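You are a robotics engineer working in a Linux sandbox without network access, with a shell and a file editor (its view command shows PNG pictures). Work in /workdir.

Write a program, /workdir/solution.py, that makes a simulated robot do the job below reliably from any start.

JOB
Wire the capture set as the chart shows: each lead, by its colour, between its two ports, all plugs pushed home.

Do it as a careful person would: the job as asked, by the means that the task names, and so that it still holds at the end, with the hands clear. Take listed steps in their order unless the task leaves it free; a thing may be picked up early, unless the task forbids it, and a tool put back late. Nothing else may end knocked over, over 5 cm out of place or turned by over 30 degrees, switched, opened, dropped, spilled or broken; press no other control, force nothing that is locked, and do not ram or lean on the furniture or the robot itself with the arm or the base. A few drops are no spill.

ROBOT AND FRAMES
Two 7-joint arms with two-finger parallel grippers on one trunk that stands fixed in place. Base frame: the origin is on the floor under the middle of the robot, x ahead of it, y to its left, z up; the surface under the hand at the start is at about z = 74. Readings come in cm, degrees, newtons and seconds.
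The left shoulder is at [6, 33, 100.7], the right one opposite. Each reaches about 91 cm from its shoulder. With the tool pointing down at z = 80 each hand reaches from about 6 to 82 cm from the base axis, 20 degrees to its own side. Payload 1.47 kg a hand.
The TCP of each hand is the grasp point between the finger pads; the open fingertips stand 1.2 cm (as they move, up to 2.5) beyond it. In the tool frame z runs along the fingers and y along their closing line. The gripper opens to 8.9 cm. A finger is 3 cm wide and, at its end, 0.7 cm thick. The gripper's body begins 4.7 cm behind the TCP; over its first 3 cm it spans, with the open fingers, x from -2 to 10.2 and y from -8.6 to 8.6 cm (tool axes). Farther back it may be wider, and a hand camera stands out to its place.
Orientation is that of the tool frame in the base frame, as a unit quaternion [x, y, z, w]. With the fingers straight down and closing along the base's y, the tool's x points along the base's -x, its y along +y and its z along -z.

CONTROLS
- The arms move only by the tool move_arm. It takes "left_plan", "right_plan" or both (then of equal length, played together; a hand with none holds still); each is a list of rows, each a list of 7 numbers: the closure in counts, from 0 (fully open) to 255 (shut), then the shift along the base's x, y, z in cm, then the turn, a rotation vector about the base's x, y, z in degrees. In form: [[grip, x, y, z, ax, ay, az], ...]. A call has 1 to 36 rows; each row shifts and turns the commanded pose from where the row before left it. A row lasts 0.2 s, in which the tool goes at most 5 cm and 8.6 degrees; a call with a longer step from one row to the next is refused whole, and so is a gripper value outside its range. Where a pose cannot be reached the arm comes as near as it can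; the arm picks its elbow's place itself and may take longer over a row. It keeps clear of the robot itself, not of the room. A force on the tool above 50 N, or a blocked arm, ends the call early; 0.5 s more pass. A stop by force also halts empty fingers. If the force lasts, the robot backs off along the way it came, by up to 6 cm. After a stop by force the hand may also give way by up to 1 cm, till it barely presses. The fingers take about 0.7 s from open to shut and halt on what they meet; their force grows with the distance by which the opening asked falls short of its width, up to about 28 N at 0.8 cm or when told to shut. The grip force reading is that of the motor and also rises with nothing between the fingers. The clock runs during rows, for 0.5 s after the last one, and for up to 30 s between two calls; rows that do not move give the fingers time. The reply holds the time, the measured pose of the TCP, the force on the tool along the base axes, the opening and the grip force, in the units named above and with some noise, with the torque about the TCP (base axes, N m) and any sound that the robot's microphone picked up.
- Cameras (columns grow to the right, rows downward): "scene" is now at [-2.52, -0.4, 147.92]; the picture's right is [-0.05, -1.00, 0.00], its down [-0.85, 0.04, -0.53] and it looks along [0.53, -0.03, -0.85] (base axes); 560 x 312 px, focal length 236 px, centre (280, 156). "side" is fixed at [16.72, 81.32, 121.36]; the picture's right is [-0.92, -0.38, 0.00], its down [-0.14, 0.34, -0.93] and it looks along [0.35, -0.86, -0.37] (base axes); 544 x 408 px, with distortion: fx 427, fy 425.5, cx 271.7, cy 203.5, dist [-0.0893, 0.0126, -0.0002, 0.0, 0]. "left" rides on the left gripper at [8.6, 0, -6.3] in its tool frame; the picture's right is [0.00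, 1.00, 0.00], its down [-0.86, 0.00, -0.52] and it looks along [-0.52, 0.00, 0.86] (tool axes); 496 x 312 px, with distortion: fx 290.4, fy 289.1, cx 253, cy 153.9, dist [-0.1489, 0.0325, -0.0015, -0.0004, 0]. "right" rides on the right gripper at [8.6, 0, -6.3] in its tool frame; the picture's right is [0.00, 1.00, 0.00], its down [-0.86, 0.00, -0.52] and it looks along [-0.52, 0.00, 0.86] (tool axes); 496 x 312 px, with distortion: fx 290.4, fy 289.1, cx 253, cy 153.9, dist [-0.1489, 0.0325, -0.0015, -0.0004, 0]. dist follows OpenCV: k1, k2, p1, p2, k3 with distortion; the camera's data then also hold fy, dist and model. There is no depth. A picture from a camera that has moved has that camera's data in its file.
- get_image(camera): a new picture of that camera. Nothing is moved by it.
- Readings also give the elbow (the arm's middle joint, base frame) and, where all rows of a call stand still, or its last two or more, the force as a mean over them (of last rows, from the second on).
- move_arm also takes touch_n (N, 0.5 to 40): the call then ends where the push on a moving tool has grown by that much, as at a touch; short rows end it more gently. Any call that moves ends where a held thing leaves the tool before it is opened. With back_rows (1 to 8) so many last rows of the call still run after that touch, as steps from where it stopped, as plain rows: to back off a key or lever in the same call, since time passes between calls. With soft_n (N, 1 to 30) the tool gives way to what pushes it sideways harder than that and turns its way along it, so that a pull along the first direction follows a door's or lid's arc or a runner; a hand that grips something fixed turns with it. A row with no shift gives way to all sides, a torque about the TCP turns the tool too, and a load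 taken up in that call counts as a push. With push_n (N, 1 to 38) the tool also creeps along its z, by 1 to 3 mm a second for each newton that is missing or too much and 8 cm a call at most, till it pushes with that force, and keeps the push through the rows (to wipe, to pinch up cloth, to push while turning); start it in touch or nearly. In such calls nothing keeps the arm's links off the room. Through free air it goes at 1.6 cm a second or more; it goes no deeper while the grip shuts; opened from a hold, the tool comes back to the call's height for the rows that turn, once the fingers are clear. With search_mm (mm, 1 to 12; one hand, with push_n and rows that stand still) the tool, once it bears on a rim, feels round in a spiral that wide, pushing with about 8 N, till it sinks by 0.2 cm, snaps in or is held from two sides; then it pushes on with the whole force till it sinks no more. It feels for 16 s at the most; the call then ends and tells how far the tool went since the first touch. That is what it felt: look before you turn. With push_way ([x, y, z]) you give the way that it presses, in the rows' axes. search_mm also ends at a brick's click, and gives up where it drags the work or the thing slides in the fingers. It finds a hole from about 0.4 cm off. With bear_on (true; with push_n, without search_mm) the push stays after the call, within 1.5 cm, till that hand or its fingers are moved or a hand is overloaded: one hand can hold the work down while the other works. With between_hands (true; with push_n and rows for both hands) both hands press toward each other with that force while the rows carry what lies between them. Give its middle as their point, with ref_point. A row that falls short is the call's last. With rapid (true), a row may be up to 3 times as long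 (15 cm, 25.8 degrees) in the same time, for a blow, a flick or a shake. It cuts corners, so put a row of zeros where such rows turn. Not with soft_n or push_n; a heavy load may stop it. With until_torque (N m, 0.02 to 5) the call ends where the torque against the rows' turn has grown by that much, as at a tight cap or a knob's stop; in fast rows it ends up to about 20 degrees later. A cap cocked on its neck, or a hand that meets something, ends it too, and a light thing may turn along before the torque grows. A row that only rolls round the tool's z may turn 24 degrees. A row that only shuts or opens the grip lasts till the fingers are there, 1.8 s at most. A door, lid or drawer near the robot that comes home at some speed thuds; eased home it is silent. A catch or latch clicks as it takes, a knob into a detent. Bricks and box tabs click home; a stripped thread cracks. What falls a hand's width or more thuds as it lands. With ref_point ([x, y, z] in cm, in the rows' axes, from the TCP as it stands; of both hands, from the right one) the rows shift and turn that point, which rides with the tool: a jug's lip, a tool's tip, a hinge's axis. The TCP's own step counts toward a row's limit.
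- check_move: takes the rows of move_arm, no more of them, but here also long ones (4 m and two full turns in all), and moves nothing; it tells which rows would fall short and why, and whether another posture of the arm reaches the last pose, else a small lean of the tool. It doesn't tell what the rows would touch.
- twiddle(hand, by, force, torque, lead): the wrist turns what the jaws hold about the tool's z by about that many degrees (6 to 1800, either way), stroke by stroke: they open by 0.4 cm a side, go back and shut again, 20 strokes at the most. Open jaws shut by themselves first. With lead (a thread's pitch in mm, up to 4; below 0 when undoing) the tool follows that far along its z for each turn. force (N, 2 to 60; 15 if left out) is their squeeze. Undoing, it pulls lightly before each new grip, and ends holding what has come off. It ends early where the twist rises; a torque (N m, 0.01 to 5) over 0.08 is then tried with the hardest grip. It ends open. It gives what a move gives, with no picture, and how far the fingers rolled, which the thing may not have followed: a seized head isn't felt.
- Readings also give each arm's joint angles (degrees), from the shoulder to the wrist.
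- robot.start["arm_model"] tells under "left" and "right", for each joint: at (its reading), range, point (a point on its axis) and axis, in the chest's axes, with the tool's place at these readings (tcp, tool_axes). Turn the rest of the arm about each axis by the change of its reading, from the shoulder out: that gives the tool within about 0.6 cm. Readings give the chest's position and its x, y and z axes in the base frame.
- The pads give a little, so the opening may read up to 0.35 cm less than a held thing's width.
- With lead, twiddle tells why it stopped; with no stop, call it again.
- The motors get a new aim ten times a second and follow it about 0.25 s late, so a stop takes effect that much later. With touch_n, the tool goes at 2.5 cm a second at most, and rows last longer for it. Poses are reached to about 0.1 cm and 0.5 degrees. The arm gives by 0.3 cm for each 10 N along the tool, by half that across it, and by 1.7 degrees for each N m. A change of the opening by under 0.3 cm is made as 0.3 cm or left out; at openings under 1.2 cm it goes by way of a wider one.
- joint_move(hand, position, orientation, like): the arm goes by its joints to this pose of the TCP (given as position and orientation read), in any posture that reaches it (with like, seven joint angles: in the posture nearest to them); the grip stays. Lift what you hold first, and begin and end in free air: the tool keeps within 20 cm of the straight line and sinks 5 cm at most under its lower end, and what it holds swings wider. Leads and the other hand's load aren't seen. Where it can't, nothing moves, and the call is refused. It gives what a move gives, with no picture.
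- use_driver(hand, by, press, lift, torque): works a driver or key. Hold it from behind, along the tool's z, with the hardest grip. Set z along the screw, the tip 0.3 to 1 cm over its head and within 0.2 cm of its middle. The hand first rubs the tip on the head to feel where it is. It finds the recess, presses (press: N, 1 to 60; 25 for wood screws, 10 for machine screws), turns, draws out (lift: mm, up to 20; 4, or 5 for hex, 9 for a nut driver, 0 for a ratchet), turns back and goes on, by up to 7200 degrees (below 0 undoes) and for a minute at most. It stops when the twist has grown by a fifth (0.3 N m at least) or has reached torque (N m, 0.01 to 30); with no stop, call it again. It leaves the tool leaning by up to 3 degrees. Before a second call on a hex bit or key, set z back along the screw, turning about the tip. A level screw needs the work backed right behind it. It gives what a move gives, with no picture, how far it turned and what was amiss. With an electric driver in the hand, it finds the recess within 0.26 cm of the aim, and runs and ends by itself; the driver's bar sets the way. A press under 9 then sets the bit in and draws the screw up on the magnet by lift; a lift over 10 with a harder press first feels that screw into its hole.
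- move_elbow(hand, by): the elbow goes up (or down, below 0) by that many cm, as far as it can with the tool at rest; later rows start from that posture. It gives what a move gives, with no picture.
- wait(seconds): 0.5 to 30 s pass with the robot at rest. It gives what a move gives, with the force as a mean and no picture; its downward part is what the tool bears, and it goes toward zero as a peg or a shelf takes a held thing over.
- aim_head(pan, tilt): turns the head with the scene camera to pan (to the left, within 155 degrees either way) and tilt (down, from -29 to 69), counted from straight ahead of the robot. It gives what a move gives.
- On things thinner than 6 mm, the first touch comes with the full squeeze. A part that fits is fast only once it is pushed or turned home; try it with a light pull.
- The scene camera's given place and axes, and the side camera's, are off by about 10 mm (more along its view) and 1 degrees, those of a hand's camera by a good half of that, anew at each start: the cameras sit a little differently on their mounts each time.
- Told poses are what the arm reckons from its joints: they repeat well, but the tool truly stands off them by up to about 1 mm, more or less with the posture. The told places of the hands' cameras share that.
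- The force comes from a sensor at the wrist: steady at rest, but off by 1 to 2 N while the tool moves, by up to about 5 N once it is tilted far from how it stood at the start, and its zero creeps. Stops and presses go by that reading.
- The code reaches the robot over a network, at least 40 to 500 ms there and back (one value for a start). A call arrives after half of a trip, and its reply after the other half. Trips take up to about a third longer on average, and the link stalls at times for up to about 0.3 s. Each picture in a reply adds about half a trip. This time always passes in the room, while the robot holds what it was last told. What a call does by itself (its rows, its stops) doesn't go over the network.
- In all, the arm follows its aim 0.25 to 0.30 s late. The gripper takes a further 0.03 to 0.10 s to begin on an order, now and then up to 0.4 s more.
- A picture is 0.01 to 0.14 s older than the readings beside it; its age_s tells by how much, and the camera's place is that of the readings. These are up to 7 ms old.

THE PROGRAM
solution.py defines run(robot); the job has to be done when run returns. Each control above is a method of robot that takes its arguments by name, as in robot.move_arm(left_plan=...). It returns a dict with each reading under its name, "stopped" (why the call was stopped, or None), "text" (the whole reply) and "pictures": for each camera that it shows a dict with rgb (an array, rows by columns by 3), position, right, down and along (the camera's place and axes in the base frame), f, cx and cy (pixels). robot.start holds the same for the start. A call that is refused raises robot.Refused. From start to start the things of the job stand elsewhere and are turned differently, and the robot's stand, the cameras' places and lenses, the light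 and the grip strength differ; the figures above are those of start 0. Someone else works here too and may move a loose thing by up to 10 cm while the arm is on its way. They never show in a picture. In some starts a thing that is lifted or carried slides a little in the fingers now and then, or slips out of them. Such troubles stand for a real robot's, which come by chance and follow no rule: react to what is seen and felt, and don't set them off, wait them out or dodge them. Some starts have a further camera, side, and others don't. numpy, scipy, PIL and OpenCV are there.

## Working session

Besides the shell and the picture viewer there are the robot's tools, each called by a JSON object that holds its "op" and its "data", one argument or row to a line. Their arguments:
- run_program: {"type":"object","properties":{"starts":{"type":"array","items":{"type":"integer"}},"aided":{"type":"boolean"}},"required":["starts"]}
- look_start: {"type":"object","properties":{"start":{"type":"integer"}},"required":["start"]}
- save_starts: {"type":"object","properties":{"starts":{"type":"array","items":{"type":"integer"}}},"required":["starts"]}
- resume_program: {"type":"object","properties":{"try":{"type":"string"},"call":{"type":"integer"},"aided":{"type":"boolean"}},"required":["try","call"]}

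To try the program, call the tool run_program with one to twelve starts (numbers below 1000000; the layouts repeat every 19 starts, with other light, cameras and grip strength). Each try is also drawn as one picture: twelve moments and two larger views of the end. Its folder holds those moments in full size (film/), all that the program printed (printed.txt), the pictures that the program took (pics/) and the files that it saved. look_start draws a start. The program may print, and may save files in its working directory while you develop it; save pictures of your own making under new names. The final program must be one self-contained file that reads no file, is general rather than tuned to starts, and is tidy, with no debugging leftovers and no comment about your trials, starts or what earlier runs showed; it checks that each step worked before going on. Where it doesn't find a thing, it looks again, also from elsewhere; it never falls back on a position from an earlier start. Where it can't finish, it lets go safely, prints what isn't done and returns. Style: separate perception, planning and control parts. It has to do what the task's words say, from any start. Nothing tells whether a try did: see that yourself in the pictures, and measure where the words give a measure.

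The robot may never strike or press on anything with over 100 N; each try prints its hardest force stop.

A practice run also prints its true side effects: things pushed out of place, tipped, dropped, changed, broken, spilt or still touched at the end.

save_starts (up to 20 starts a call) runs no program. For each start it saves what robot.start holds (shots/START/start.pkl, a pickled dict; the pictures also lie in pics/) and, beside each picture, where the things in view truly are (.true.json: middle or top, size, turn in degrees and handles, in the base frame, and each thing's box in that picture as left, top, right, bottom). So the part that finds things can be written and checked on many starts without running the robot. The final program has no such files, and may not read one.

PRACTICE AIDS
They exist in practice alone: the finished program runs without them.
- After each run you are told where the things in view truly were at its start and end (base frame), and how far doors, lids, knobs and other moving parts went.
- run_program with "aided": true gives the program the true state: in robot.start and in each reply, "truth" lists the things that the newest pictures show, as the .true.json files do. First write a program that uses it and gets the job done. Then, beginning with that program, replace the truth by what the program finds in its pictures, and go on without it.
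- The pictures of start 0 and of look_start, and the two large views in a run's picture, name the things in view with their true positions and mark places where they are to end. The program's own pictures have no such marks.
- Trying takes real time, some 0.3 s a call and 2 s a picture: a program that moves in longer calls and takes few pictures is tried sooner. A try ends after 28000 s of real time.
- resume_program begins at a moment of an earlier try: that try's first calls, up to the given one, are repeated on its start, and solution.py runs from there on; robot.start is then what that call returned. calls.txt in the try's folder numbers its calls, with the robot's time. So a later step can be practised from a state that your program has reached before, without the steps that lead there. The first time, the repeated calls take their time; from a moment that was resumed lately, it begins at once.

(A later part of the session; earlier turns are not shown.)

```bash
cd /workdir && cat src/a_head.py src/b_camera.py src/c_ports.py
```

```text
"""Wire the capture set as its chart shows.

The robot finds the ports and reads the chart, lays the leads out so that none is in another's
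way, and then takes each plug to its port and pushes it home. Units: cm, degrees, newtons.
"""
import collections
import contextlib
import functools
import heapq
import itertools
from dataclasses import dataclass, replace

import cv2
import numpy as np
from scipy import ndimage
from scipy.optimize import least_squares
from scipy.sparse import csr_matrix
from scipy.sparse.csgraph import dijkstra
from scipy.spatial import ConvexHull, cKDTree
from scipy.spatial.transform import Rotation

# ======================================================================================
# What is known of the kit and of the robot
# ======================================================================================


@dataclass(frozen=True)
class Kind:
    """A sort of plug: the size of its moulded body, the length of its metal tip, its port's shape."""
    length: float
    width: float
    height: float
    tip: float
    round_port: bool


KINDS = {
    "orange": Kind(3.0, 1.7, 1.1, 0.9, False),
    "blue": Kind(3.0, 2.1, 1.2, 0.9, False),
    "yellow": Kind(3.0, 2.1, 1.2, 0.9, False),
    "green": Kind(3.0, 1.2, 1.2, 1.4, True),
}
BOOT_LENGTH = 0.9
CABLE_RADIUS = 0.18
CABLE_LEVEL = 0.3
CABLE_LENGTH = 34.5
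CABLE_STEP = 0.25
NOMINAL_TABLE = 74.0
BENCH_DEPTH = 32.5

SIDES = {"left": 1, "right": -1}
SHOULDER = np.array([6.0, 33.0, 100.7])
WRIST_BEHIND_TCP = 24.7
WRIST_REACH = (25.0, 69.5)
NEAREST_X = 19.3
FULLY_OPEN = 8.87
FINGER_HALF_WIDTH = 1.55
FINGER_THICKNESS = 0.7
FINGERTIP = 2.53
UP = np.array([0.0, 0.0, 1.0])
CAMERA_ORIGIN = np.array([8.63, 0.0, -6.35])
CAMERA_AXES = np.array([[0.0, 1.0, 0.0], [-0.8558, 0.0, -0.5173], [-0.5173, 0.0, 0.8558]])


def heading(yaw):
    """The level unit vector at this angle from the base's x."""
    return np.array([np.cos(np.radians(yaw)), np.sin(np.radians(yaw)), 0.0])


def bearing(vector):
    return float(np.degrees(np.arctan2(vector[1], vector[0])))


def wrap(angle):
    return (angle + 180) % 360 - 180


def unit(vectors):
    return vectors / np.maximum(np.linalg.norm(vectors, axis=-1, keepdims=True), 1e-9)


def placed(points, origin, yaw):
    """Points given in a thing's own axes, for the thing at this origin and heading."""
    return origin + np.asarray(points, float) @ np.array([heading(yaw), heading(yaw + 90), UP])


def patch(xs, ys, step=0.2):
    """Points that fill a level rectangle."""
    x, y = np.meshgrid(*(np.linspace(low, high, int(round((high - low) / step)) + 1) for low, high in (xs, ys)))
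    return np.c_[x.ravel(), y.ravel(), np.zeros(x.size)]


def evenly_spaced(points, step):
    along = np.r_[0, np.cumsum(np.linalg.norm(np.diff(points, axis=0), axis=1))]
    return np.stack([np.interp(np.arange(0, along[-1] + 1e-6, step), along, column) for column in points.T], 1)


def tool_rotation(yaw, pitch=0.0):
    """Fingers down and closing along y, then leaned forward by pitch and turned by yaw."""
    return Rotation.from_euler("yz", [-pitch, yaw], degrees=True) * Rotation.from_quat([0, 1, 0, 0])


# ======================================================================================
# Perception: cameras
# ======================================================================================


class Lens:
    """A camera at a place: maps points to pixels and pixels to rays."""

    def __init__(self, picture, origin, axes):
        self.origin, self.axes = origin, axes
        self.focal = np.array([picture["f"], picture.get("fy", picture["f"])], float)
        self.centre = np.array([picture["cx"], picture["cy"]], float)
        self.distortion = np.array(picture.get("dist", np.zeros(5)), float)

    def project(self, points):
        local = (np.asarray(points, float) - self.origin) @ self.axes.T
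        depth = np.maximum(local[..., 2], 1e-3)
        x, y = local[..., 0] / depth, local[..., 1] / depth
        r2 = np.minimum(x * x + y * y, 2.0)
        k1, k2, p1, p2, k3 = self.distortion
        radial = 1 + r2 * (k1 + r2 * (k2 + r2 * k3))
        u = x * radial + 2 * p1 * x * y + p2 * (r2 + 2 * x * x)
        v = y * radial + p1 * (r2 + 2 * y * y) + 2 * p2 * x * y
        return np.stack([u, v], -1) * self.focal + self.centre

    def rays(self, pixels):
        seen = ((np.asarray(pixels, float) - self.centre) / self.focal).reshape(-1, 1, 2)
        ideal = cv2.undistortPoints(seen, np.eye(3), self.distortion).reshape(-1, 2)
        return unit(np.c_[ideal, np.ones(len(ideal))] @ self.axes)


def told_place(picture):
    return np.array(picture["position"], float), np.array([picture[k] for k in ("right", "down", "along")], float)


def remounted(origin, axes, error):
    """A camera's place after a mount error: a shift and a turn, both in the camera's axes."""
    return origin + error[:3] @ axes, Rotation.from_rotvec(error[3:], degrees=True).as_matrix().T @ axes


def read_pixels(image, pixels):
    return ndimage.map_coordinates(image, [pixels[..., 1], pixels[..., 0]], order=1)


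def finger_outline(shut):
    """Points on the fingers' outline as the hand camera sees it, in tool axes, with the edge's
    direction and the direction out of the finger at each."""
    edges = [((1.605, 0.33, 0.0), (1.605, 0.57, 0.0), (0, 0, 1), 4),
             ((1.605, 0.69, -0.2), (1.61, 0.69, -0.85), (0, 1, 0), 6),
             ((0.805, 1.39, -1.31), (0.82, 1.39, -2.91), (0, 1, 0), 8)]
    if shut:
        edges += [((0.8, 0.9, -0.91), (0.8, 1.2, -0.91), (0, 0, 1), 4)]
        tip = np.array([0, -0.087, 2.24])
    else:
        edges += [((1.06, 0, 0.115), (-0.94, 0, 0.1), (0, -1, 0), 8),
                  ((-1.47, 0, -0.43), (-1.46, 0, -2.03), (0, -1, 0), 8)]
        tip = np.array([0.01, FULLY_OPEN / 2 + 0.038, 1.035])
    points = np.vstack([np.linspace(a, b, n) + tip for a, b, _, n in edges])
    along = np.vstack([np.tile(np.subtract(b, a), (n, 1)) for a, b, _, n in edges])
    outward = np.vstack([np.tile(way, (n, 1)) for _, _, way, n in edges])
    return [np.vstack([part, part * [1, -1, 1]]) for part in (points, along, outward)]


def nearest_edge(image, pixels, normals, reach):
    """Where the image brightens most steeply along each normal."""
    steps = np.arange(-reach, reach + 0.01, 0.25)
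    slope = np.gradient(read_pixels(image, pixels[:, None] + steps[:, None] * normals[:, None]), axis=1)
    near_peak = np.abs(steps - steps[slope.argmax(1)][:, None]) < 2.5
    weight = np.clip(slope - slope.max(1, keepdims=True) / 2, 0, None) * near_peak + 1e-9
    return pixels + normals * ((weight * steps).sum(1) / weight.sum(1))[:, None]


def find_mount_error(open_picture, shut_picture):
    """How a hand camera sits off its told place, from the outline of its own fingers; None where
    the outline was not found."""
    pictures, outlines = (open_picture, shut_picture), (finger_outline(shut=False), finger_outline(shut=True))
    images = [cv2.GaussianBlur(p["rgb"].max(2).astype(float), (0, 0), 0.8) for p in pictures]

    def drawn(guess):
        lens = Lens(open_picture, *remounted(CAMERA_ORIGIN, CAMERA_AXES, guess[:6]))
        for points, along, outward in outlines:
            pixels = lens.project(points)
            normals = unit(lens.project(points + 0.01 * along) - pixels)[:, ::-1] * [1, -1]
            normals *= np.sign(((lens.project(points + 0.01 * outward) - pixels) * normals).sum(1))[:, None]
            yield pixels + guess[6] * normals, normals

    shifts = np.mgrid[-50:51:2, -50:51:2].reshape(2, -1).T[:, None]

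    def best_shift(depth):
        contrast = 0
        for image, (pixels, normals) in zip(images, drawn(np.array([0, 0, depth, 0, 0, 0, 0]))):
            outer, inner = (np.log(10 + read_pixels(image, pixels + shifts + k * normals)) for k in (3, -3))
            contrast = contrast + np.clip(outer - inner, 0, 0.5).sum(1)
        sideways = -shifts[contrast.argmax(), 0] * (np.linalg.norm(CAMERA_ORIGIN) - depth) / open_picture["f"]
        return contrast.max(), [*sideways, depth, 0, 0, 0, 0]

    guess = np.array(max(best_shift(depth) for depth in np.arange(-1.5, 1.6, 0.25))[1])
    for reach in (10, 8, 6, 3, 3):
        edges = [(nearest_edge(image, pixels, normals, reach), normals)
                 for image, (pixels, normals) in zip(images, drawn(guess))]

        def misses(trial):
            offsets = [((pixels - edge) * normals).sum(1) for (pixels, _), (edge, normals) in zip(drawn(trial), edges)]
            return np.concatenate(offsets + [trial * [0.2, 0.2, 0.2, 0.3, 0.3, 0.3, reach / 10]])

        fit = least_squares(misses, guess, loss="cauchy", f_scale=reach / 12)
        guess = fit.x
    return guess[:6] if np.median(np.abs(fit.fun)) < 0.4 else None


def chroma(rgb):
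    """Two colour ratios that do not change with brightness."""
    level = np.log(cv2.GaussianBlur(rgb.astype(np.float32), (0, 0), 0.6) + 6)
    return np.dstack([level[..., 0] - level[..., 1], level[..., 1] - level[..., 2]])


def bench_colour(picture, point):
    """The chroma of the bench top around a point on it."""
    pixels = Lens(picture, *told_place(picture)).project(point + patch((-5, 8), (-20, 20), 0.3))
    return np.array([np.median(read_pixels(layer, pixels)) for layer in np.moveaxis(chroma(picture["rgb"]), 2, 0)])


def past_the_fingers(first, second):
    """One picture out of two from the same place, in which the dark fingers hide different parts."""
    brighter = cv2.blur(first["rgb"].max(2), (3, 3)) > cv2.blur(second["rgb"].max(2), (3, 3))
    return {**first, "rgb": np.where(brighter[..., None], first["rgb"], second["rgb"])}


LEAD_TINTS = {  # lowest and highest hue, faintest and full strength, all counted from the bench top's colour
    "orange": (4, 52, 0.2, 0.5),
    "yellow": (72, 110, 0.24, 0.75),
    "green": (125, 190, 0.22, 0.8),
    "blue": (222, 265, 0.5, 1.05),
}


class View(Lens):
    """A picture, taken from its true place. For each pixel, shares tells how much of it has each
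    lead's colour, and bare whether it shows the bench top."""

    def __init__(self, picture, mount_error, bench_chroma):
        super().__init__(picture, *remounted(*told_place(picture), mount_error))
        self.rgb = picture["rgb"]
        self.level = np.log(self.rgb.mean(2, dtype=np.float32) + 10)
        tint = chroma(self.rgb) - bench_chroma
        strength = np.linalg.norm(tint, axis=2)
        hue = np.degrees(np.arctan2(tint[..., 1], tint[..., 0])) % 360
        lit = self.rgb.max(2) > 0.35 * np.percentile(self.rgb.max(2), 70)
        red = ndimage.binary_dilation((tint[..., 0] > 0.68) & ((hue < 18) | (hue > 300)), iterations=3)
        self.bare = (strength < 0.2) * 1.0
        self.shares = {colour: np.minimum(strength / full, 1) * (lit & ~red & (strength > faint) & (hue > low) & (hue < high))
                       for colour, (low, high, faint, full) in LEAD_TINTS.items()}

    def sample(self, image, points):
        return read_pixels(image, self.project(points))

    def sees(self, points, margin=4):
        pixels = self.project(points)
        return ((pixels > margin) & (pixels < np.array(self.rgb.shape[1::-1]) - 1 - margin)).all(-1)


# ======================================================================================
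# Perception: the ports and the chart
# ======================================================================================


@dataclass(eq=False)
class Port:
    """A port. The plug in it, if any, is home while it is seen to stand out by less than leeway."""
    place: np.ndarray
    is_round: bool
    filled: bool = False
    snapped: bool = False
    leeway: float = -np.inf

    def set_filled(self, filled, snapped=False):
        self.filled, self.snapped, self.leeway = filled, snapped, -np.inf


def face_grid(x, ys, zs):
    y, z = np.meshgrid(ys, zs)
    return np.dstack([np.full_like(y, x), y, z])


def find_face(views, table, candidates):
    """The x of the devices' fronts: the upright plane on which neighbouring views agree best."""
    details = [ndimage.gaussian_filter(v.level, 0.8) - ndimage.gaussian_filter(v.level, 3) for v in views]
    heights = table + np.arange(0.5, 5.5, 0.08)

    def agreement(x):
        total = 0.0
        for (a, first), (b, second) in itertools.pairwise(zip(views, details)):
            grid = face_grid(x, (a.origin[1] + b.origin[1]) / 2 + np.arange(-9, 9, 0.08), heights)
            p, q = (np.diff(view.sample(image, grid), axis=1) for view, image in ((a, first), (b, second)))
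            total += (p * q).sum() / np.sqrt((p * p).sum() * (q * q).sum() + 1e-9)
        return total

    rough = max(candidates, key=agreement)
    return float(max(rough + np.arange(-0.2, 0.21, 0.04), key=agreement))


def port_likeness(face, scale, half_width, is_round):
    """For each point of a picture of the fronts: the share of its surroundings that is explained by
    a dark hole with a light rim."""
    z, y = np.mgrid[-0.75:0.751:1 / scale, -half_width - 0.7:half_width + 0.701:1 / scale]
    y -= y.mean()
    outside = np.hypot(y, z) - half_width if is_round else np.maximum(np.abs(y) - half_width, np.abs(z) - 0.27)
    hole, rim = (ndimage.gaussian_filter(m.astype(float), 0.08 * scale) for m in (outside < 0, abs(outside - 0.06) < 0.06))
    basis = np.linalg.qr(np.stack([p.ravel() for p in (np.ones_like(y), y, z, rim - hole, rim + hole)], 1))[0]
    parts = [cv2.filter2D(face, -1, column.reshape(y.shape)) for column in basis.T]
    spread = cv2.filter2D(face * face, -1, np.ones_like(y)) - sum(part ** 2 for part in parts[:3])
    right_way = parts[3] * np.sign(basis[:, 3] @ (rim - hole).ravel()) > 0
    return right_way * (parts[3] ** 2 + parts[4] ** 2) / (spread + 1e-4 * y.size)


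def find_ports(views, face_x, table, count):
    """The row of ports on the devices' fronts, from left to right; None unless that many show."""
    scale = 20
    stands = [view.origin[1] for view in views]
    ys = np.arange(max(stands) + 14, min(stands) - 14, -1 / scale)
    zs = table + np.arange(0.5, 6.0, 1 / scale)
    grid = face_grid(face_x, ys, zs)
    weights = [view.sees(grid) * np.exp(-((ys - view.origin[1]) / 7) ** 2) + 1e-9 for view in views]
    face = sum(w * view.sample(view.level, grid) for w, view in zip(weights, views)) / sum(weights)
    face = ndimage.gaussian_filter(face, 0.05 * scale)

    shapes = [(0.2, True), (0.66, False), (0.76, False)]
    likeness = np.array([port_likeness(face, scale, *shape) for shape in shapes])
    best = likeness.max(0)
    peaks = np.argwhere((best == ndimage.maximum_filter(best, (scale, 2 * scale))) & (best > 0.3))
    rows = [sorted((tuple(p) for p in peaks if abs(p[0] - row) <= 0.2 * scale), key=lambda p: -best[p])[:count]
            for row in peaks[:, 0]]
    row = max(rows, key=lambda found: sum(best[p] for p in found), default=[])
    if len(row) < count:
        return None
    height = np.mean([zs[p[0]] for p in row])
    return [Port(np.array([face_x, ys[p[1]], height]), shapes[likeness[:, p[0], p[1]].argmax()][1])
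            for p in sorted(row, key=lambda p: p[1])]


CHART_HUES = {"blue": (205, 270), "green": (110, 180), "orange": (0, 56), "yellow": (60, 100)}


def bracket_ends(line):
    """The upper ends of the two legs of a bracket, as pixels; None if it is no bracket."""
    v, u = np.nonzero(line)
    upper = v <= v.min() + 0.5 * np.ptp(v)
    columns = np.unique(u[upper])
    if len(columns) < 2 or np.diff(columns).max() < 8:
        return None
    left = u <= columns[np.diff(columns).argmax()]
    tops = [leg & (v <= v[leg].min() + 3) for leg in (upper & left, upper & ~left)]
    return [(u[top].mean(), v[top].mean()) for top in tops]


def read_chart(picture):
    """For each colour, the numbers of its two ports, counted from the left; None if unreadable.
    The chart draws each lead as a bracket that hangs from its two ports."""
    rgb = np.ascontiguousarray(picture["rgb"] if picture["down"][2] < 0 else picture["rgb"][::-1, ::-1])
    tint = cv2.GaussianBlur(chroma(rgb), (0, 0), 0.8) - chroma(cv2.medianBlur(rgb, 25))
    strength = np.linalg.norm(tint, axis=2) * (cv2.medianBlur(rgb.max(2), 25) > 0.5 * np.median(rgb.max(2)))
    hue = np.degrees(np.arctan2(tint[..., 1], tint[..., 0])) % 360

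    ends, region = [], np.ones(hue.shape, bool)
    for colour, (low, high) in CHART_HUES.items():
        own = strength * (region & (hue > low) & (hue < high))
        line = own > 0.5 * np.sort(own, axis=None)[-100]
        labels = ndimage.label(ndimage.binary_dilation(line, iterations=5))[0]
        line &= labels == np.bincount(labels[line], minlength=1).argmax()
        pair = bracket_ends(line) if line.any() else None
        if pair is None:
            return None
        ends += [(*end, colour) for end in pair]
        rows = np.flatnonzero(line.any(1))
        if colour == "blue":
            region[:max(rows[0] - 25, 0)] = region[rows[-1] + 20:] = False
    ends.sort()
    u, v = np.array([end[:2] for end in ends]).T
    if np.diff(u).min() < 5 or np.abs(np.polyval(np.polyfit(u, v, 1), u) - v).max() > 7:
        return None
    return {colour: [k for k, end in enumerate(ends) if end[2] == colour] for colour in KINDS}
```

```bash
cd /workdir && cat src/d_leads.py
```

```text
# ======================================================================================
# Perception: the bench and the leads on it
# ======================================================================================


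@dataclass
class Plug:
    """A plug: the middle of its moulded body, the way its tip points, and by how much that is raised."""
    kind: Kind
    centre: np.ndarray
    yaw: float
    pitch: float = 0.0

    def points(self, own):
        """Points given in the plug's own axes."""
        return self.centre + Rotation.from_euler("yz", [-self.pitch, self.yaw], degrees=True).apply(own)

    @property
    def tail(self):
        return self.centre - heading(self.yaw) * (self.kind.length / 2 + BOOT_LENGTH)

    @property
    def area(self):
        half = self.kind.length / 2
        return placed(patch((-half, half + self.kind.tip), (-self.kind.width / 2, self.kind.width / 2), 0.4),
                      self.centre, self.yaw)

    @property
    def top(self):
        """Points along the middle of the body's upper side."""
        return placed(patch((-1.2, 1.2), (-0.3, 0.3)), self.centre + UP * self.kind.height / 2, self.yaw)

    def resting_on(self, height):
        """The plug shifted up or down till its body or its tip touches the bench."""
        tip = [self.kind.length / 2 + self.kind.tip, 0, -CABLE_RADIUS]
        lowest = self.points(np.vstack([body_corners(self.kind), tip]))[:, 2].min()
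        return replace(self, centre=self.centre + UP * (height - lowest))


@dataclass
class Lead:
    """A lead as it lies: its plugs, and its cable's course from the first of them to the second."""
    colour: str
    plugs: list
    cable: np.ndarray

    @property
    def middle(self):
        return self.cable[len(self.cable) // 2]

    @property
    def area(self):
        return np.vstack([self.cable] + [plug.area for plug in self.plugs])

    @property
    def inward(self):
        """The way from the cable's middle into its bend."""
        middle = len(self.cable) // 2
        return bearing(self.cable[middle - 24:middle + 25].mean(0) - self.middle)

    def is_looped(self):
        return self.looped.any()

    @property
    def looped(self):
        """For each point of the cable, whether it lies on a closed loop."""
        looped = np.zeros(len(self.cable), bool)
        for first, last in cKDTree(self.cable[:, :2]).query_pairs(0.9):
            looped[first:last + 1] |= 5 < (last - first) * CABLE_STEP < 22
        return looped


class Bench:
    """A map of the bench from above, kept up from the newest views."""
    STEP = 0.2
    CORNER = np.array([0.0, -70.0])

    def __init__(self, height):
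        x, y = np.mgrid[0:80:self.STEP, 0:140:self.STEP] + self.CORNER[:, None, None]
        self.cells = np.dstack([x, y, np.zeros_like(x)])
        self.shares = {colour: np.zeros_like(x) for colour in KINDS}
        self.bare = np.zeros_like(x)
        self.shunned = np.zeros(x.shape, bool)
        self.front = 0.0
        self.set_height(height)

    def set_height(self, height):
        self.height = height
        self.cells[..., 2] = height + CABLE_LEVEL

    def update(self, view, centre, radius):
        """Takes over what the view shows within a radius."""
        fresh = (np.linalg.norm(self.cells[..., :2] - centre[:2], axis=2) < radius) & view.sees(self.cells)
        self.bare[fresh] = view.sample(view.bare, self.cells[fresh])
        for colour, share in self.shares.items():
            share[fresh] = view.sample(view.shares[colour], self.cells[fresh])

    def read(self, layer, points):
        index = (np.asarray(points)[..., :2] - self.CORNER) / self.STEP
        return ndimage.map_coordinates(layer, [index[..., 0], index[..., 1]], order=1)

    def coloured(self, colours):
        return np.max([np.zeros_like(self.bare)] + [self.shares[colour] for colour in colours], axis=0)

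    def slender(self, colour):
        """The shares of a colour, without things of that colour that are broader than any plug."""
        depth = self.distance_to(ndimage.gaussian_filter(self.shares[colour], 1.5) < 0.3)
        broad = ndimage.binary_propagation(depth > 2.2, mask=depth > 0.6)
        return self.shares[colour] * (self.distance_to(broad) > 1.2)

    def distance_to(self, mask):
        return ndimage.distance_transform_edt(~mask) * self.STEP

    def distance_from(self, points):
        return cKDTree(points[:, :2]).query(self.cells[..., :2], distance_upper_bound=3)[0]

    def room_among(self, clutter, colours):
        """The distance to clutter, to leads of these colours, and to spots where a grasp has failed."""
        return self.distance_to(clutter | self.shunned | (self.coloured(colours) > 0.3))

    def shun(self, point):
        self.shunned |= self.distance_from(point[None]) < self.STEP

    def forget(self, lead):
        """Wipes a lead off the map, as it no longer lies there."""
        self.shares[lead.colour][:] = 0
        self.bare[self.distance_from(lead.area) < 1.5] = 1

    def clutter(self, leads):
        """Where there is something else than bare bench, thin cables and these leads."""
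        taken = self.bare < 0.5
        for lead in leads:
            taken &= self.distance_from(lead.area) > 1.0
        return ndimage.binary_opening(taken, np.ones((6, 6)))

    def back_edge(self):
        """The x at which the widest strip of bare bench ends."""
        middle = np.abs(self.cells[0, :, 1]) < 12
        strips = ndimage.label(self.bare[:, middle].mean(1) > 0.4)[0]
        return self.cells[strips == 1 + np.bincount(strips)[1:].argmax(), 0, 0].max()


def find_plugs(bench, colour):
    """The plugs of this colour that the map shows, the clearest first."""
    kind = KINDS[colour]
    own = np.minimum(bench.slender(colour) / 0.75, 1)
    perhaps = np.maximum(own, 0.7 * np.minimum(bench.coloured(set(KINDS) - {colour}) / 0.4, 1))
    long, wide = kind.length / 2, kind.width / 2
    body = patch((-long + 0.2, long - 0.2), (-wide + 0.15, wide - 0.15), 0.3)
    boot = patch((-long - BOOT_LENGTH - 0.4, -long - 0.4), (0, 0))
    around = np.vstack([patch((-long - 0.5, long + 0.5), (y, y), 0.4) for y in (-wide - 0.45, wide + 0.45)]
                       + [patch((long + 0.5, long + 0.9), (-wide, wide), 0.4)])

    solid = ndimage.gaussian_filter(own, 0.45 / bench.STEP)
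    peaks = (solid == ndimage.maximum_filter(solid, 9)) & (solid > 0.55)
    found = []
    for peak in bench.cells[peaks]:
        centres = (peak + patch((-1, 1), (-1, 1)))[:, None]

        def likeness(yaw):
            on_body, on_boot, beside = (bench.read(layer, placed(part, centres, yaw)).mean(1)
                                        for layer, part in ((perhaps, body), (perhaps, boot), (own, around)))
            score = 0.7 * on_body + 0.3 * on_boot - beside
            return score.max(), yaw, centres[score >= score.max() - 0.01].mean((0, 1))

        found.append(max(map(likeness, range(-180, 180, 6)), key=lambda match: match[0]))
    plugs = []
    for score, yaw, centre in sorted(found, key=lambda match: -match[0]):
        if score > 0.6 and all(np.linalg.norm((centre - plug.centre)[:2]) > 1.3 for plug in plugs):
            plugs.append(Plug(kind, np.array([*centre[:2], bench.height + kind.height / 2]), yaw))
    return plugs


class Courses:
    """The smooth courses that a cable of one colour may take over the map, as a graph whose nodes
    are a cell and a direction."""
    MOVES = np.array(sorted(((a, b) for a in range(-2, 3) for b in range(-2, 3) if np.gcd(a, b) == 1), key=bearing))

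    def __init__(self, bench, colour):
        self.bench = bench
        own = ndimage.gaussian_filter(bench.slender(colour), 0.7)
        hidden = ndimage.maximum_filter(bench.coloured(set(KINDS) - {colour}), 3) > 0.2
        self.doubt = 1 - np.maximum(0.8 * np.minimum(own / 0.25, 1) + 0.2 * own, 0.5 * hidden)
        near = np.pad((bench.distance_to(own > 0.1) < np.where(hidden, 2.5, 1.0))[2:-2, 2:-2], 2)
        index = np.where(near, np.cumsum(near).reshape(near.shape) - 1, -1)
        cells, count = np.argwhere(near), len(self.MOVES)
        self.points = bench.cells[near]
        self.plain = np.flatnonzero(own[near] > 0.2)
        edges = []
        for k, move in enumerate(self.MOVES):
            reached = index[tuple((cells + move).T)]
            begin = np.flatnonzero(reached >= 0)
            doubt = (self.doubt[near][begin] + self.doubt[near][reached[begin]]) / 2
            cost = np.linalg.norm(move) * bench.STEP * (0.3 + 2 * doubt)
            edges += [(cost + 0.15 * abs(turn), begin * count + (k + turn) % count, reached[begin] * count + k)
                      for turn in (-1, 0, 1)]
        cost, begin, end = map(np.concatenate, zip(*edges))
        self.graph = csr_matrix((cost, (begin, end)), shape=(len(cells) * count,) * 2)

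    def from_plug(self, plug):
        """The cheapest courses from a plug's tail to every node: their costs and each node's forerunner."""
        cell = np.linalg.norm((self.points - plug.tail)[:, :2], axis=1).argmin()
        backward = np.flatnonzero(unit(self.MOVES) @ heading(plug.yaw)[:2] < -0.6)
        costs, forerunners, _ = dijkstra(self.graph, indices=cell * len(self.MOVES) + backward,
                                         return_predecessors=True, min_only=True)
        return costs.reshape(-1, len(self.MOVES)), forerunners

    def between(self, first, second):
        """Courses from one plug to the other, each by way of another point that has the colour."""
        count = len(self.MOVES)
        totals = first[0] + np.roll(second[0], count // 2, axis=1)
        remaining = self.plain[np.argsort(totals[self.plain].min(1))]
        while len(remaining) and np.isfinite(totals[remaining[0]].min()):
            cell, k = remaining[0], totals[remaining[0]].argmin()
            nodes = (self.back_from(first[1], cell * count + k)[::-1]
                     + self.back_from(second[1], cell * count + (k + count // 2) % count)[1:])
            points = self.points[np.array(nodes) // count]
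            remaining = remaining[cKDTree(points).query(self.points[remaining])[0] > 0.7]
            yield evenly_spaced(ndimage.gaussian_filter1d(points, 1.5, axis=0, mode="nearest"), CABLE_STEP)

    @staticmethod
    def back_from(forerunners, node):
        nodes = [node]
        while forerunners[nodes[-1]] >= 0:
            nodes.append(forerunners[nodes[-1]])
        return nodes


def find_lead(bench, colour, heaped=False):
    """The lead of this colour, if the map shows both its plugs and the cable between them. With
    heaped, one plug may lie on the other."""
    plugs = find_plugs(bench, colour)[:5]
    if len(plugs) < 2 - heaped:
        return None
    courses = Courses(bench, colour)
    coloured = bench.shares[colour] > 0.2
    pairs = itertools.combinations_with_replacement if heaped else itertools.combinations
    best, least = None, np.inf
    for (first, a), (second, b) in pairs([(plug, courses.from_plug(plug)) for plug in plugs], 2):
        for cable in courses.between(a, b):
            doubt, misfit = bench.read(courses.doubt, cable).mean(), abs(len(cable) * CABLE_STEP - CABLE_LENGTH)
            if doubt > 0.45 or misfit > 7:
                continue
            lead = Lead(colour, [first, second], cable)
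            away = cKDTree(lead.area[:, :2]).query(bench.cells[coloured][:, :2])[0]
            left_over = (away > 0.6) & (away < 6)
            fault = 10 * doubt + 0.3 * misfit + bench.shares[colour][coloured][left_over].sum() * bench.STEP ** 2
            if fault < least:
                best, least = lead, fault
    return best


SIDEWAYS = np.arange(-1.2, 1.21, 0.05)


def crosswise(cable):
    return unit(np.cross(UP, np.gradient(cable, axis=0)))


def across(view, colour, cable):
    """The shares of a colour on a short line across a cable's course, at each of its points."""
    return view.sample(view.shares[colour], cable[:, None] + SIDEWAYS[:, None] * crosswise(cable)[:, None])


def followed(view, lead, centre):
    """The lead with its cable, near a centre, shifted sideways to where a near view shows it; None
    if the view shows it elsewhere."""
    ridge = ndimage.gaussian_filter(across(view, lead.colour, lead.cable), (2, 3), mode="nearest")
    ridge *= np.exp(-SIDEWAYS ** 2 / 3)
    near = np.linalg.norm(lead.cable - centre, axis=1) < 5
    shown = near & (ridge.max(1) > 0.2)
    if shown.sum() < 0.7 * near.sum():
        return None
    shifts = np.interp(np.arange(len(near)), np.flatnonzero(shown), SIDEWAYS[ridge.argmax(1)][shown])
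    return Lead(lead.colour, lead.plugs, lead.cable + ndimage.gaussian_filter1d(shifts, 2)[:, None] * crosswise(lead.cable))


def meeting_points(lead, other):
    """The points of a lead at which another one touches or crosses it."""
    return lead.area[cKDTree(other.area[:, :2]).query(lead.area[:, :2])[0] < 0.5]


def hidden_points(view, lead, other):
    """The points of a lead that a near view shows to lie under another lead."""
    cable = evenly_spaced(lead.cable, 0.1)
    seen = view.sees(cable)
    widths = (across(view, lead.colour, cable)[:, np.abs(SIDEWAYS) < 0.5] > 0.3).sum(1)
    crossed = (across(view, other.colour, cable)[:, np.abs(SIDEWAYS) < 0.2] > 0.3).any(1)
    thin = widths < 0.5 * np.median(widths[seen]) if seen.any() else seen
    tops = np.vstack([plug.top for plug in lead.plugs])
    covered = view.sees(tops) & (view.sample(view.shares[other.colour], tops) > 0.5)
    return np.vstack([cable[seen & crossed & thin], tops[covered]])


def lies_under(view, lead, other):
    """Whether lifting a lead by its middle would lift the other: going out from the middle either
    way, the lead passes under the other before it passes over it."""
    course = cKDTree(np.vstack([lead.plugs[0].centre, lead.cable, lead.plugs[1].centre])[:, :2])
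    under, over = (course.query(points[:, :2])[1] - course.n // 2
                   for points in (hidden_points(view, lead, other), hidden_points(view, other, lead)))

    def first(crossings):
        return crossings[crossings >= 0].min(initial=course.n)

    return any(first(way * under) < first(way * over) for way in (1, -1))


def body_corners(kind):
    """The corners of a plug's moulded body in its own axes."""
    angles = np.radians(np.arange(0, 360, 30))
    bevelled = np.vstack([np.array([(1, 0.65), (0.8, 1)]) * signs for signs in itertools.product((1, -1), repeat=2)])
    section = np.c_[np.cos(angles), np.sin(angles)] if kind.round_port else bevelled
    return np.array([(x, y, z) for x in (-1, 1) for y, z in section]) * [kind.length, kind.width, kind.height] / 2


def fit_plug(view, colour, plug):
    """The plug shifted and turned on its level till its outline fits a near view, and the share of that
    outline which is amiss."""
    body = body_corners(plug.kind)
    boot = body_corners(Kind(BOOT_LENGTH, 0.65, 0.65, 0, True)) - [(plug.kind.length + BOOT_LENGTH) / 2, 0, 0]
    scale = view.focal[0] / np.linalg.norm(plug.centre - view.origin)
    square = (view.project(plug.centre) + np.mgrid[-4 * scale:4 * scale, -4 * scale:4 * scale].reshape(2, -1).T).round()

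    def moved(x, y, yaw):
        return replace(plug, centre=plug.centre + [x, y, 0], yaw=plug.yaw + yaw)

    def outside(change, part, pixels):
        edges = ConvexHull(view.project(moved(*change).points(part))).equations
        return (pixels @ edges[:, :2].T + edges[:, 2]).max(1) / scale

    change = np.zeros(3)
    for blur in (0.25, 0.15, 0.08):
        pixels = square[outside(change, body, square) < 0.6]
        seen = np.clip(4 * read_pixels(view.shares[colour], pixels) - 1.7, 0, 1)

        def misses(trial):
            return 0.5 - 0.5 * np.tanh(np.minimum(outside(trial, body, pixels), outside(trial, boot, pixels)) / blur) - seen

        fit = least_squares(misses, change, x_scale=[1, 1, 30], diff_step=1e-3, max_nfev=30)
        change = fit.x
    return moved(*change), (np.abs(fit.fun) > 0.7).sum() / max((fit.fun + seen > 0.5).sum(), 1)


def find_pitch(views, colour, plug):
    """By how much a plug's tip is raised: its axis lies in the plane that each of two views sees it in.
    A plug that seems about level is taken to be so."""
    for _ in range(3):
        fits = [fit_plug(view, colour, plug) for view in views]
        if max(amiss for _, amiss in fits) > 0.35:
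            return 0.0
        axis = unit(np.cross(*(np.cross(*(fitted.points([(0, 0, 0), (1, 0, 0)]) - view.origin))
                               for view, (fitted, _) in zip(views, fits))))
        rise = axis[2] * np.sign(axis @ heading(plug.yaw))
        plug = replace(fits[0][0], pitch=float(np.clip(np.degrees(np.arcsin(rise)), -30, 30)))
    return 0.0 if -0.5 < plug.pitch < 7.5 else plug.pitch - 1.5


def seated_plug(colour, port):
    kind = KINDS[colour]
    return Plug(kind, port.place - [kind.length / 2, 0, 0], 0.0)


def standing_out(view, colour, port):
    """How far a near view shows a plug of this colour to stand out of a port; None if none is in it."""
    seated = seated_plug(colour, port)
    fitted, amiss = fit_plug(view, colour, seated)
    out, aside, _ = seated.centre - fitted.centre
    DEBUG.append(('seat', out, aside, fitted.yaw, amiss))
    return out if amiss < 0.35 and abs(aside) < 0.4 and abs(fitted.yaw) < 15 and -0.5 < out < seated.kind.tip else None
```

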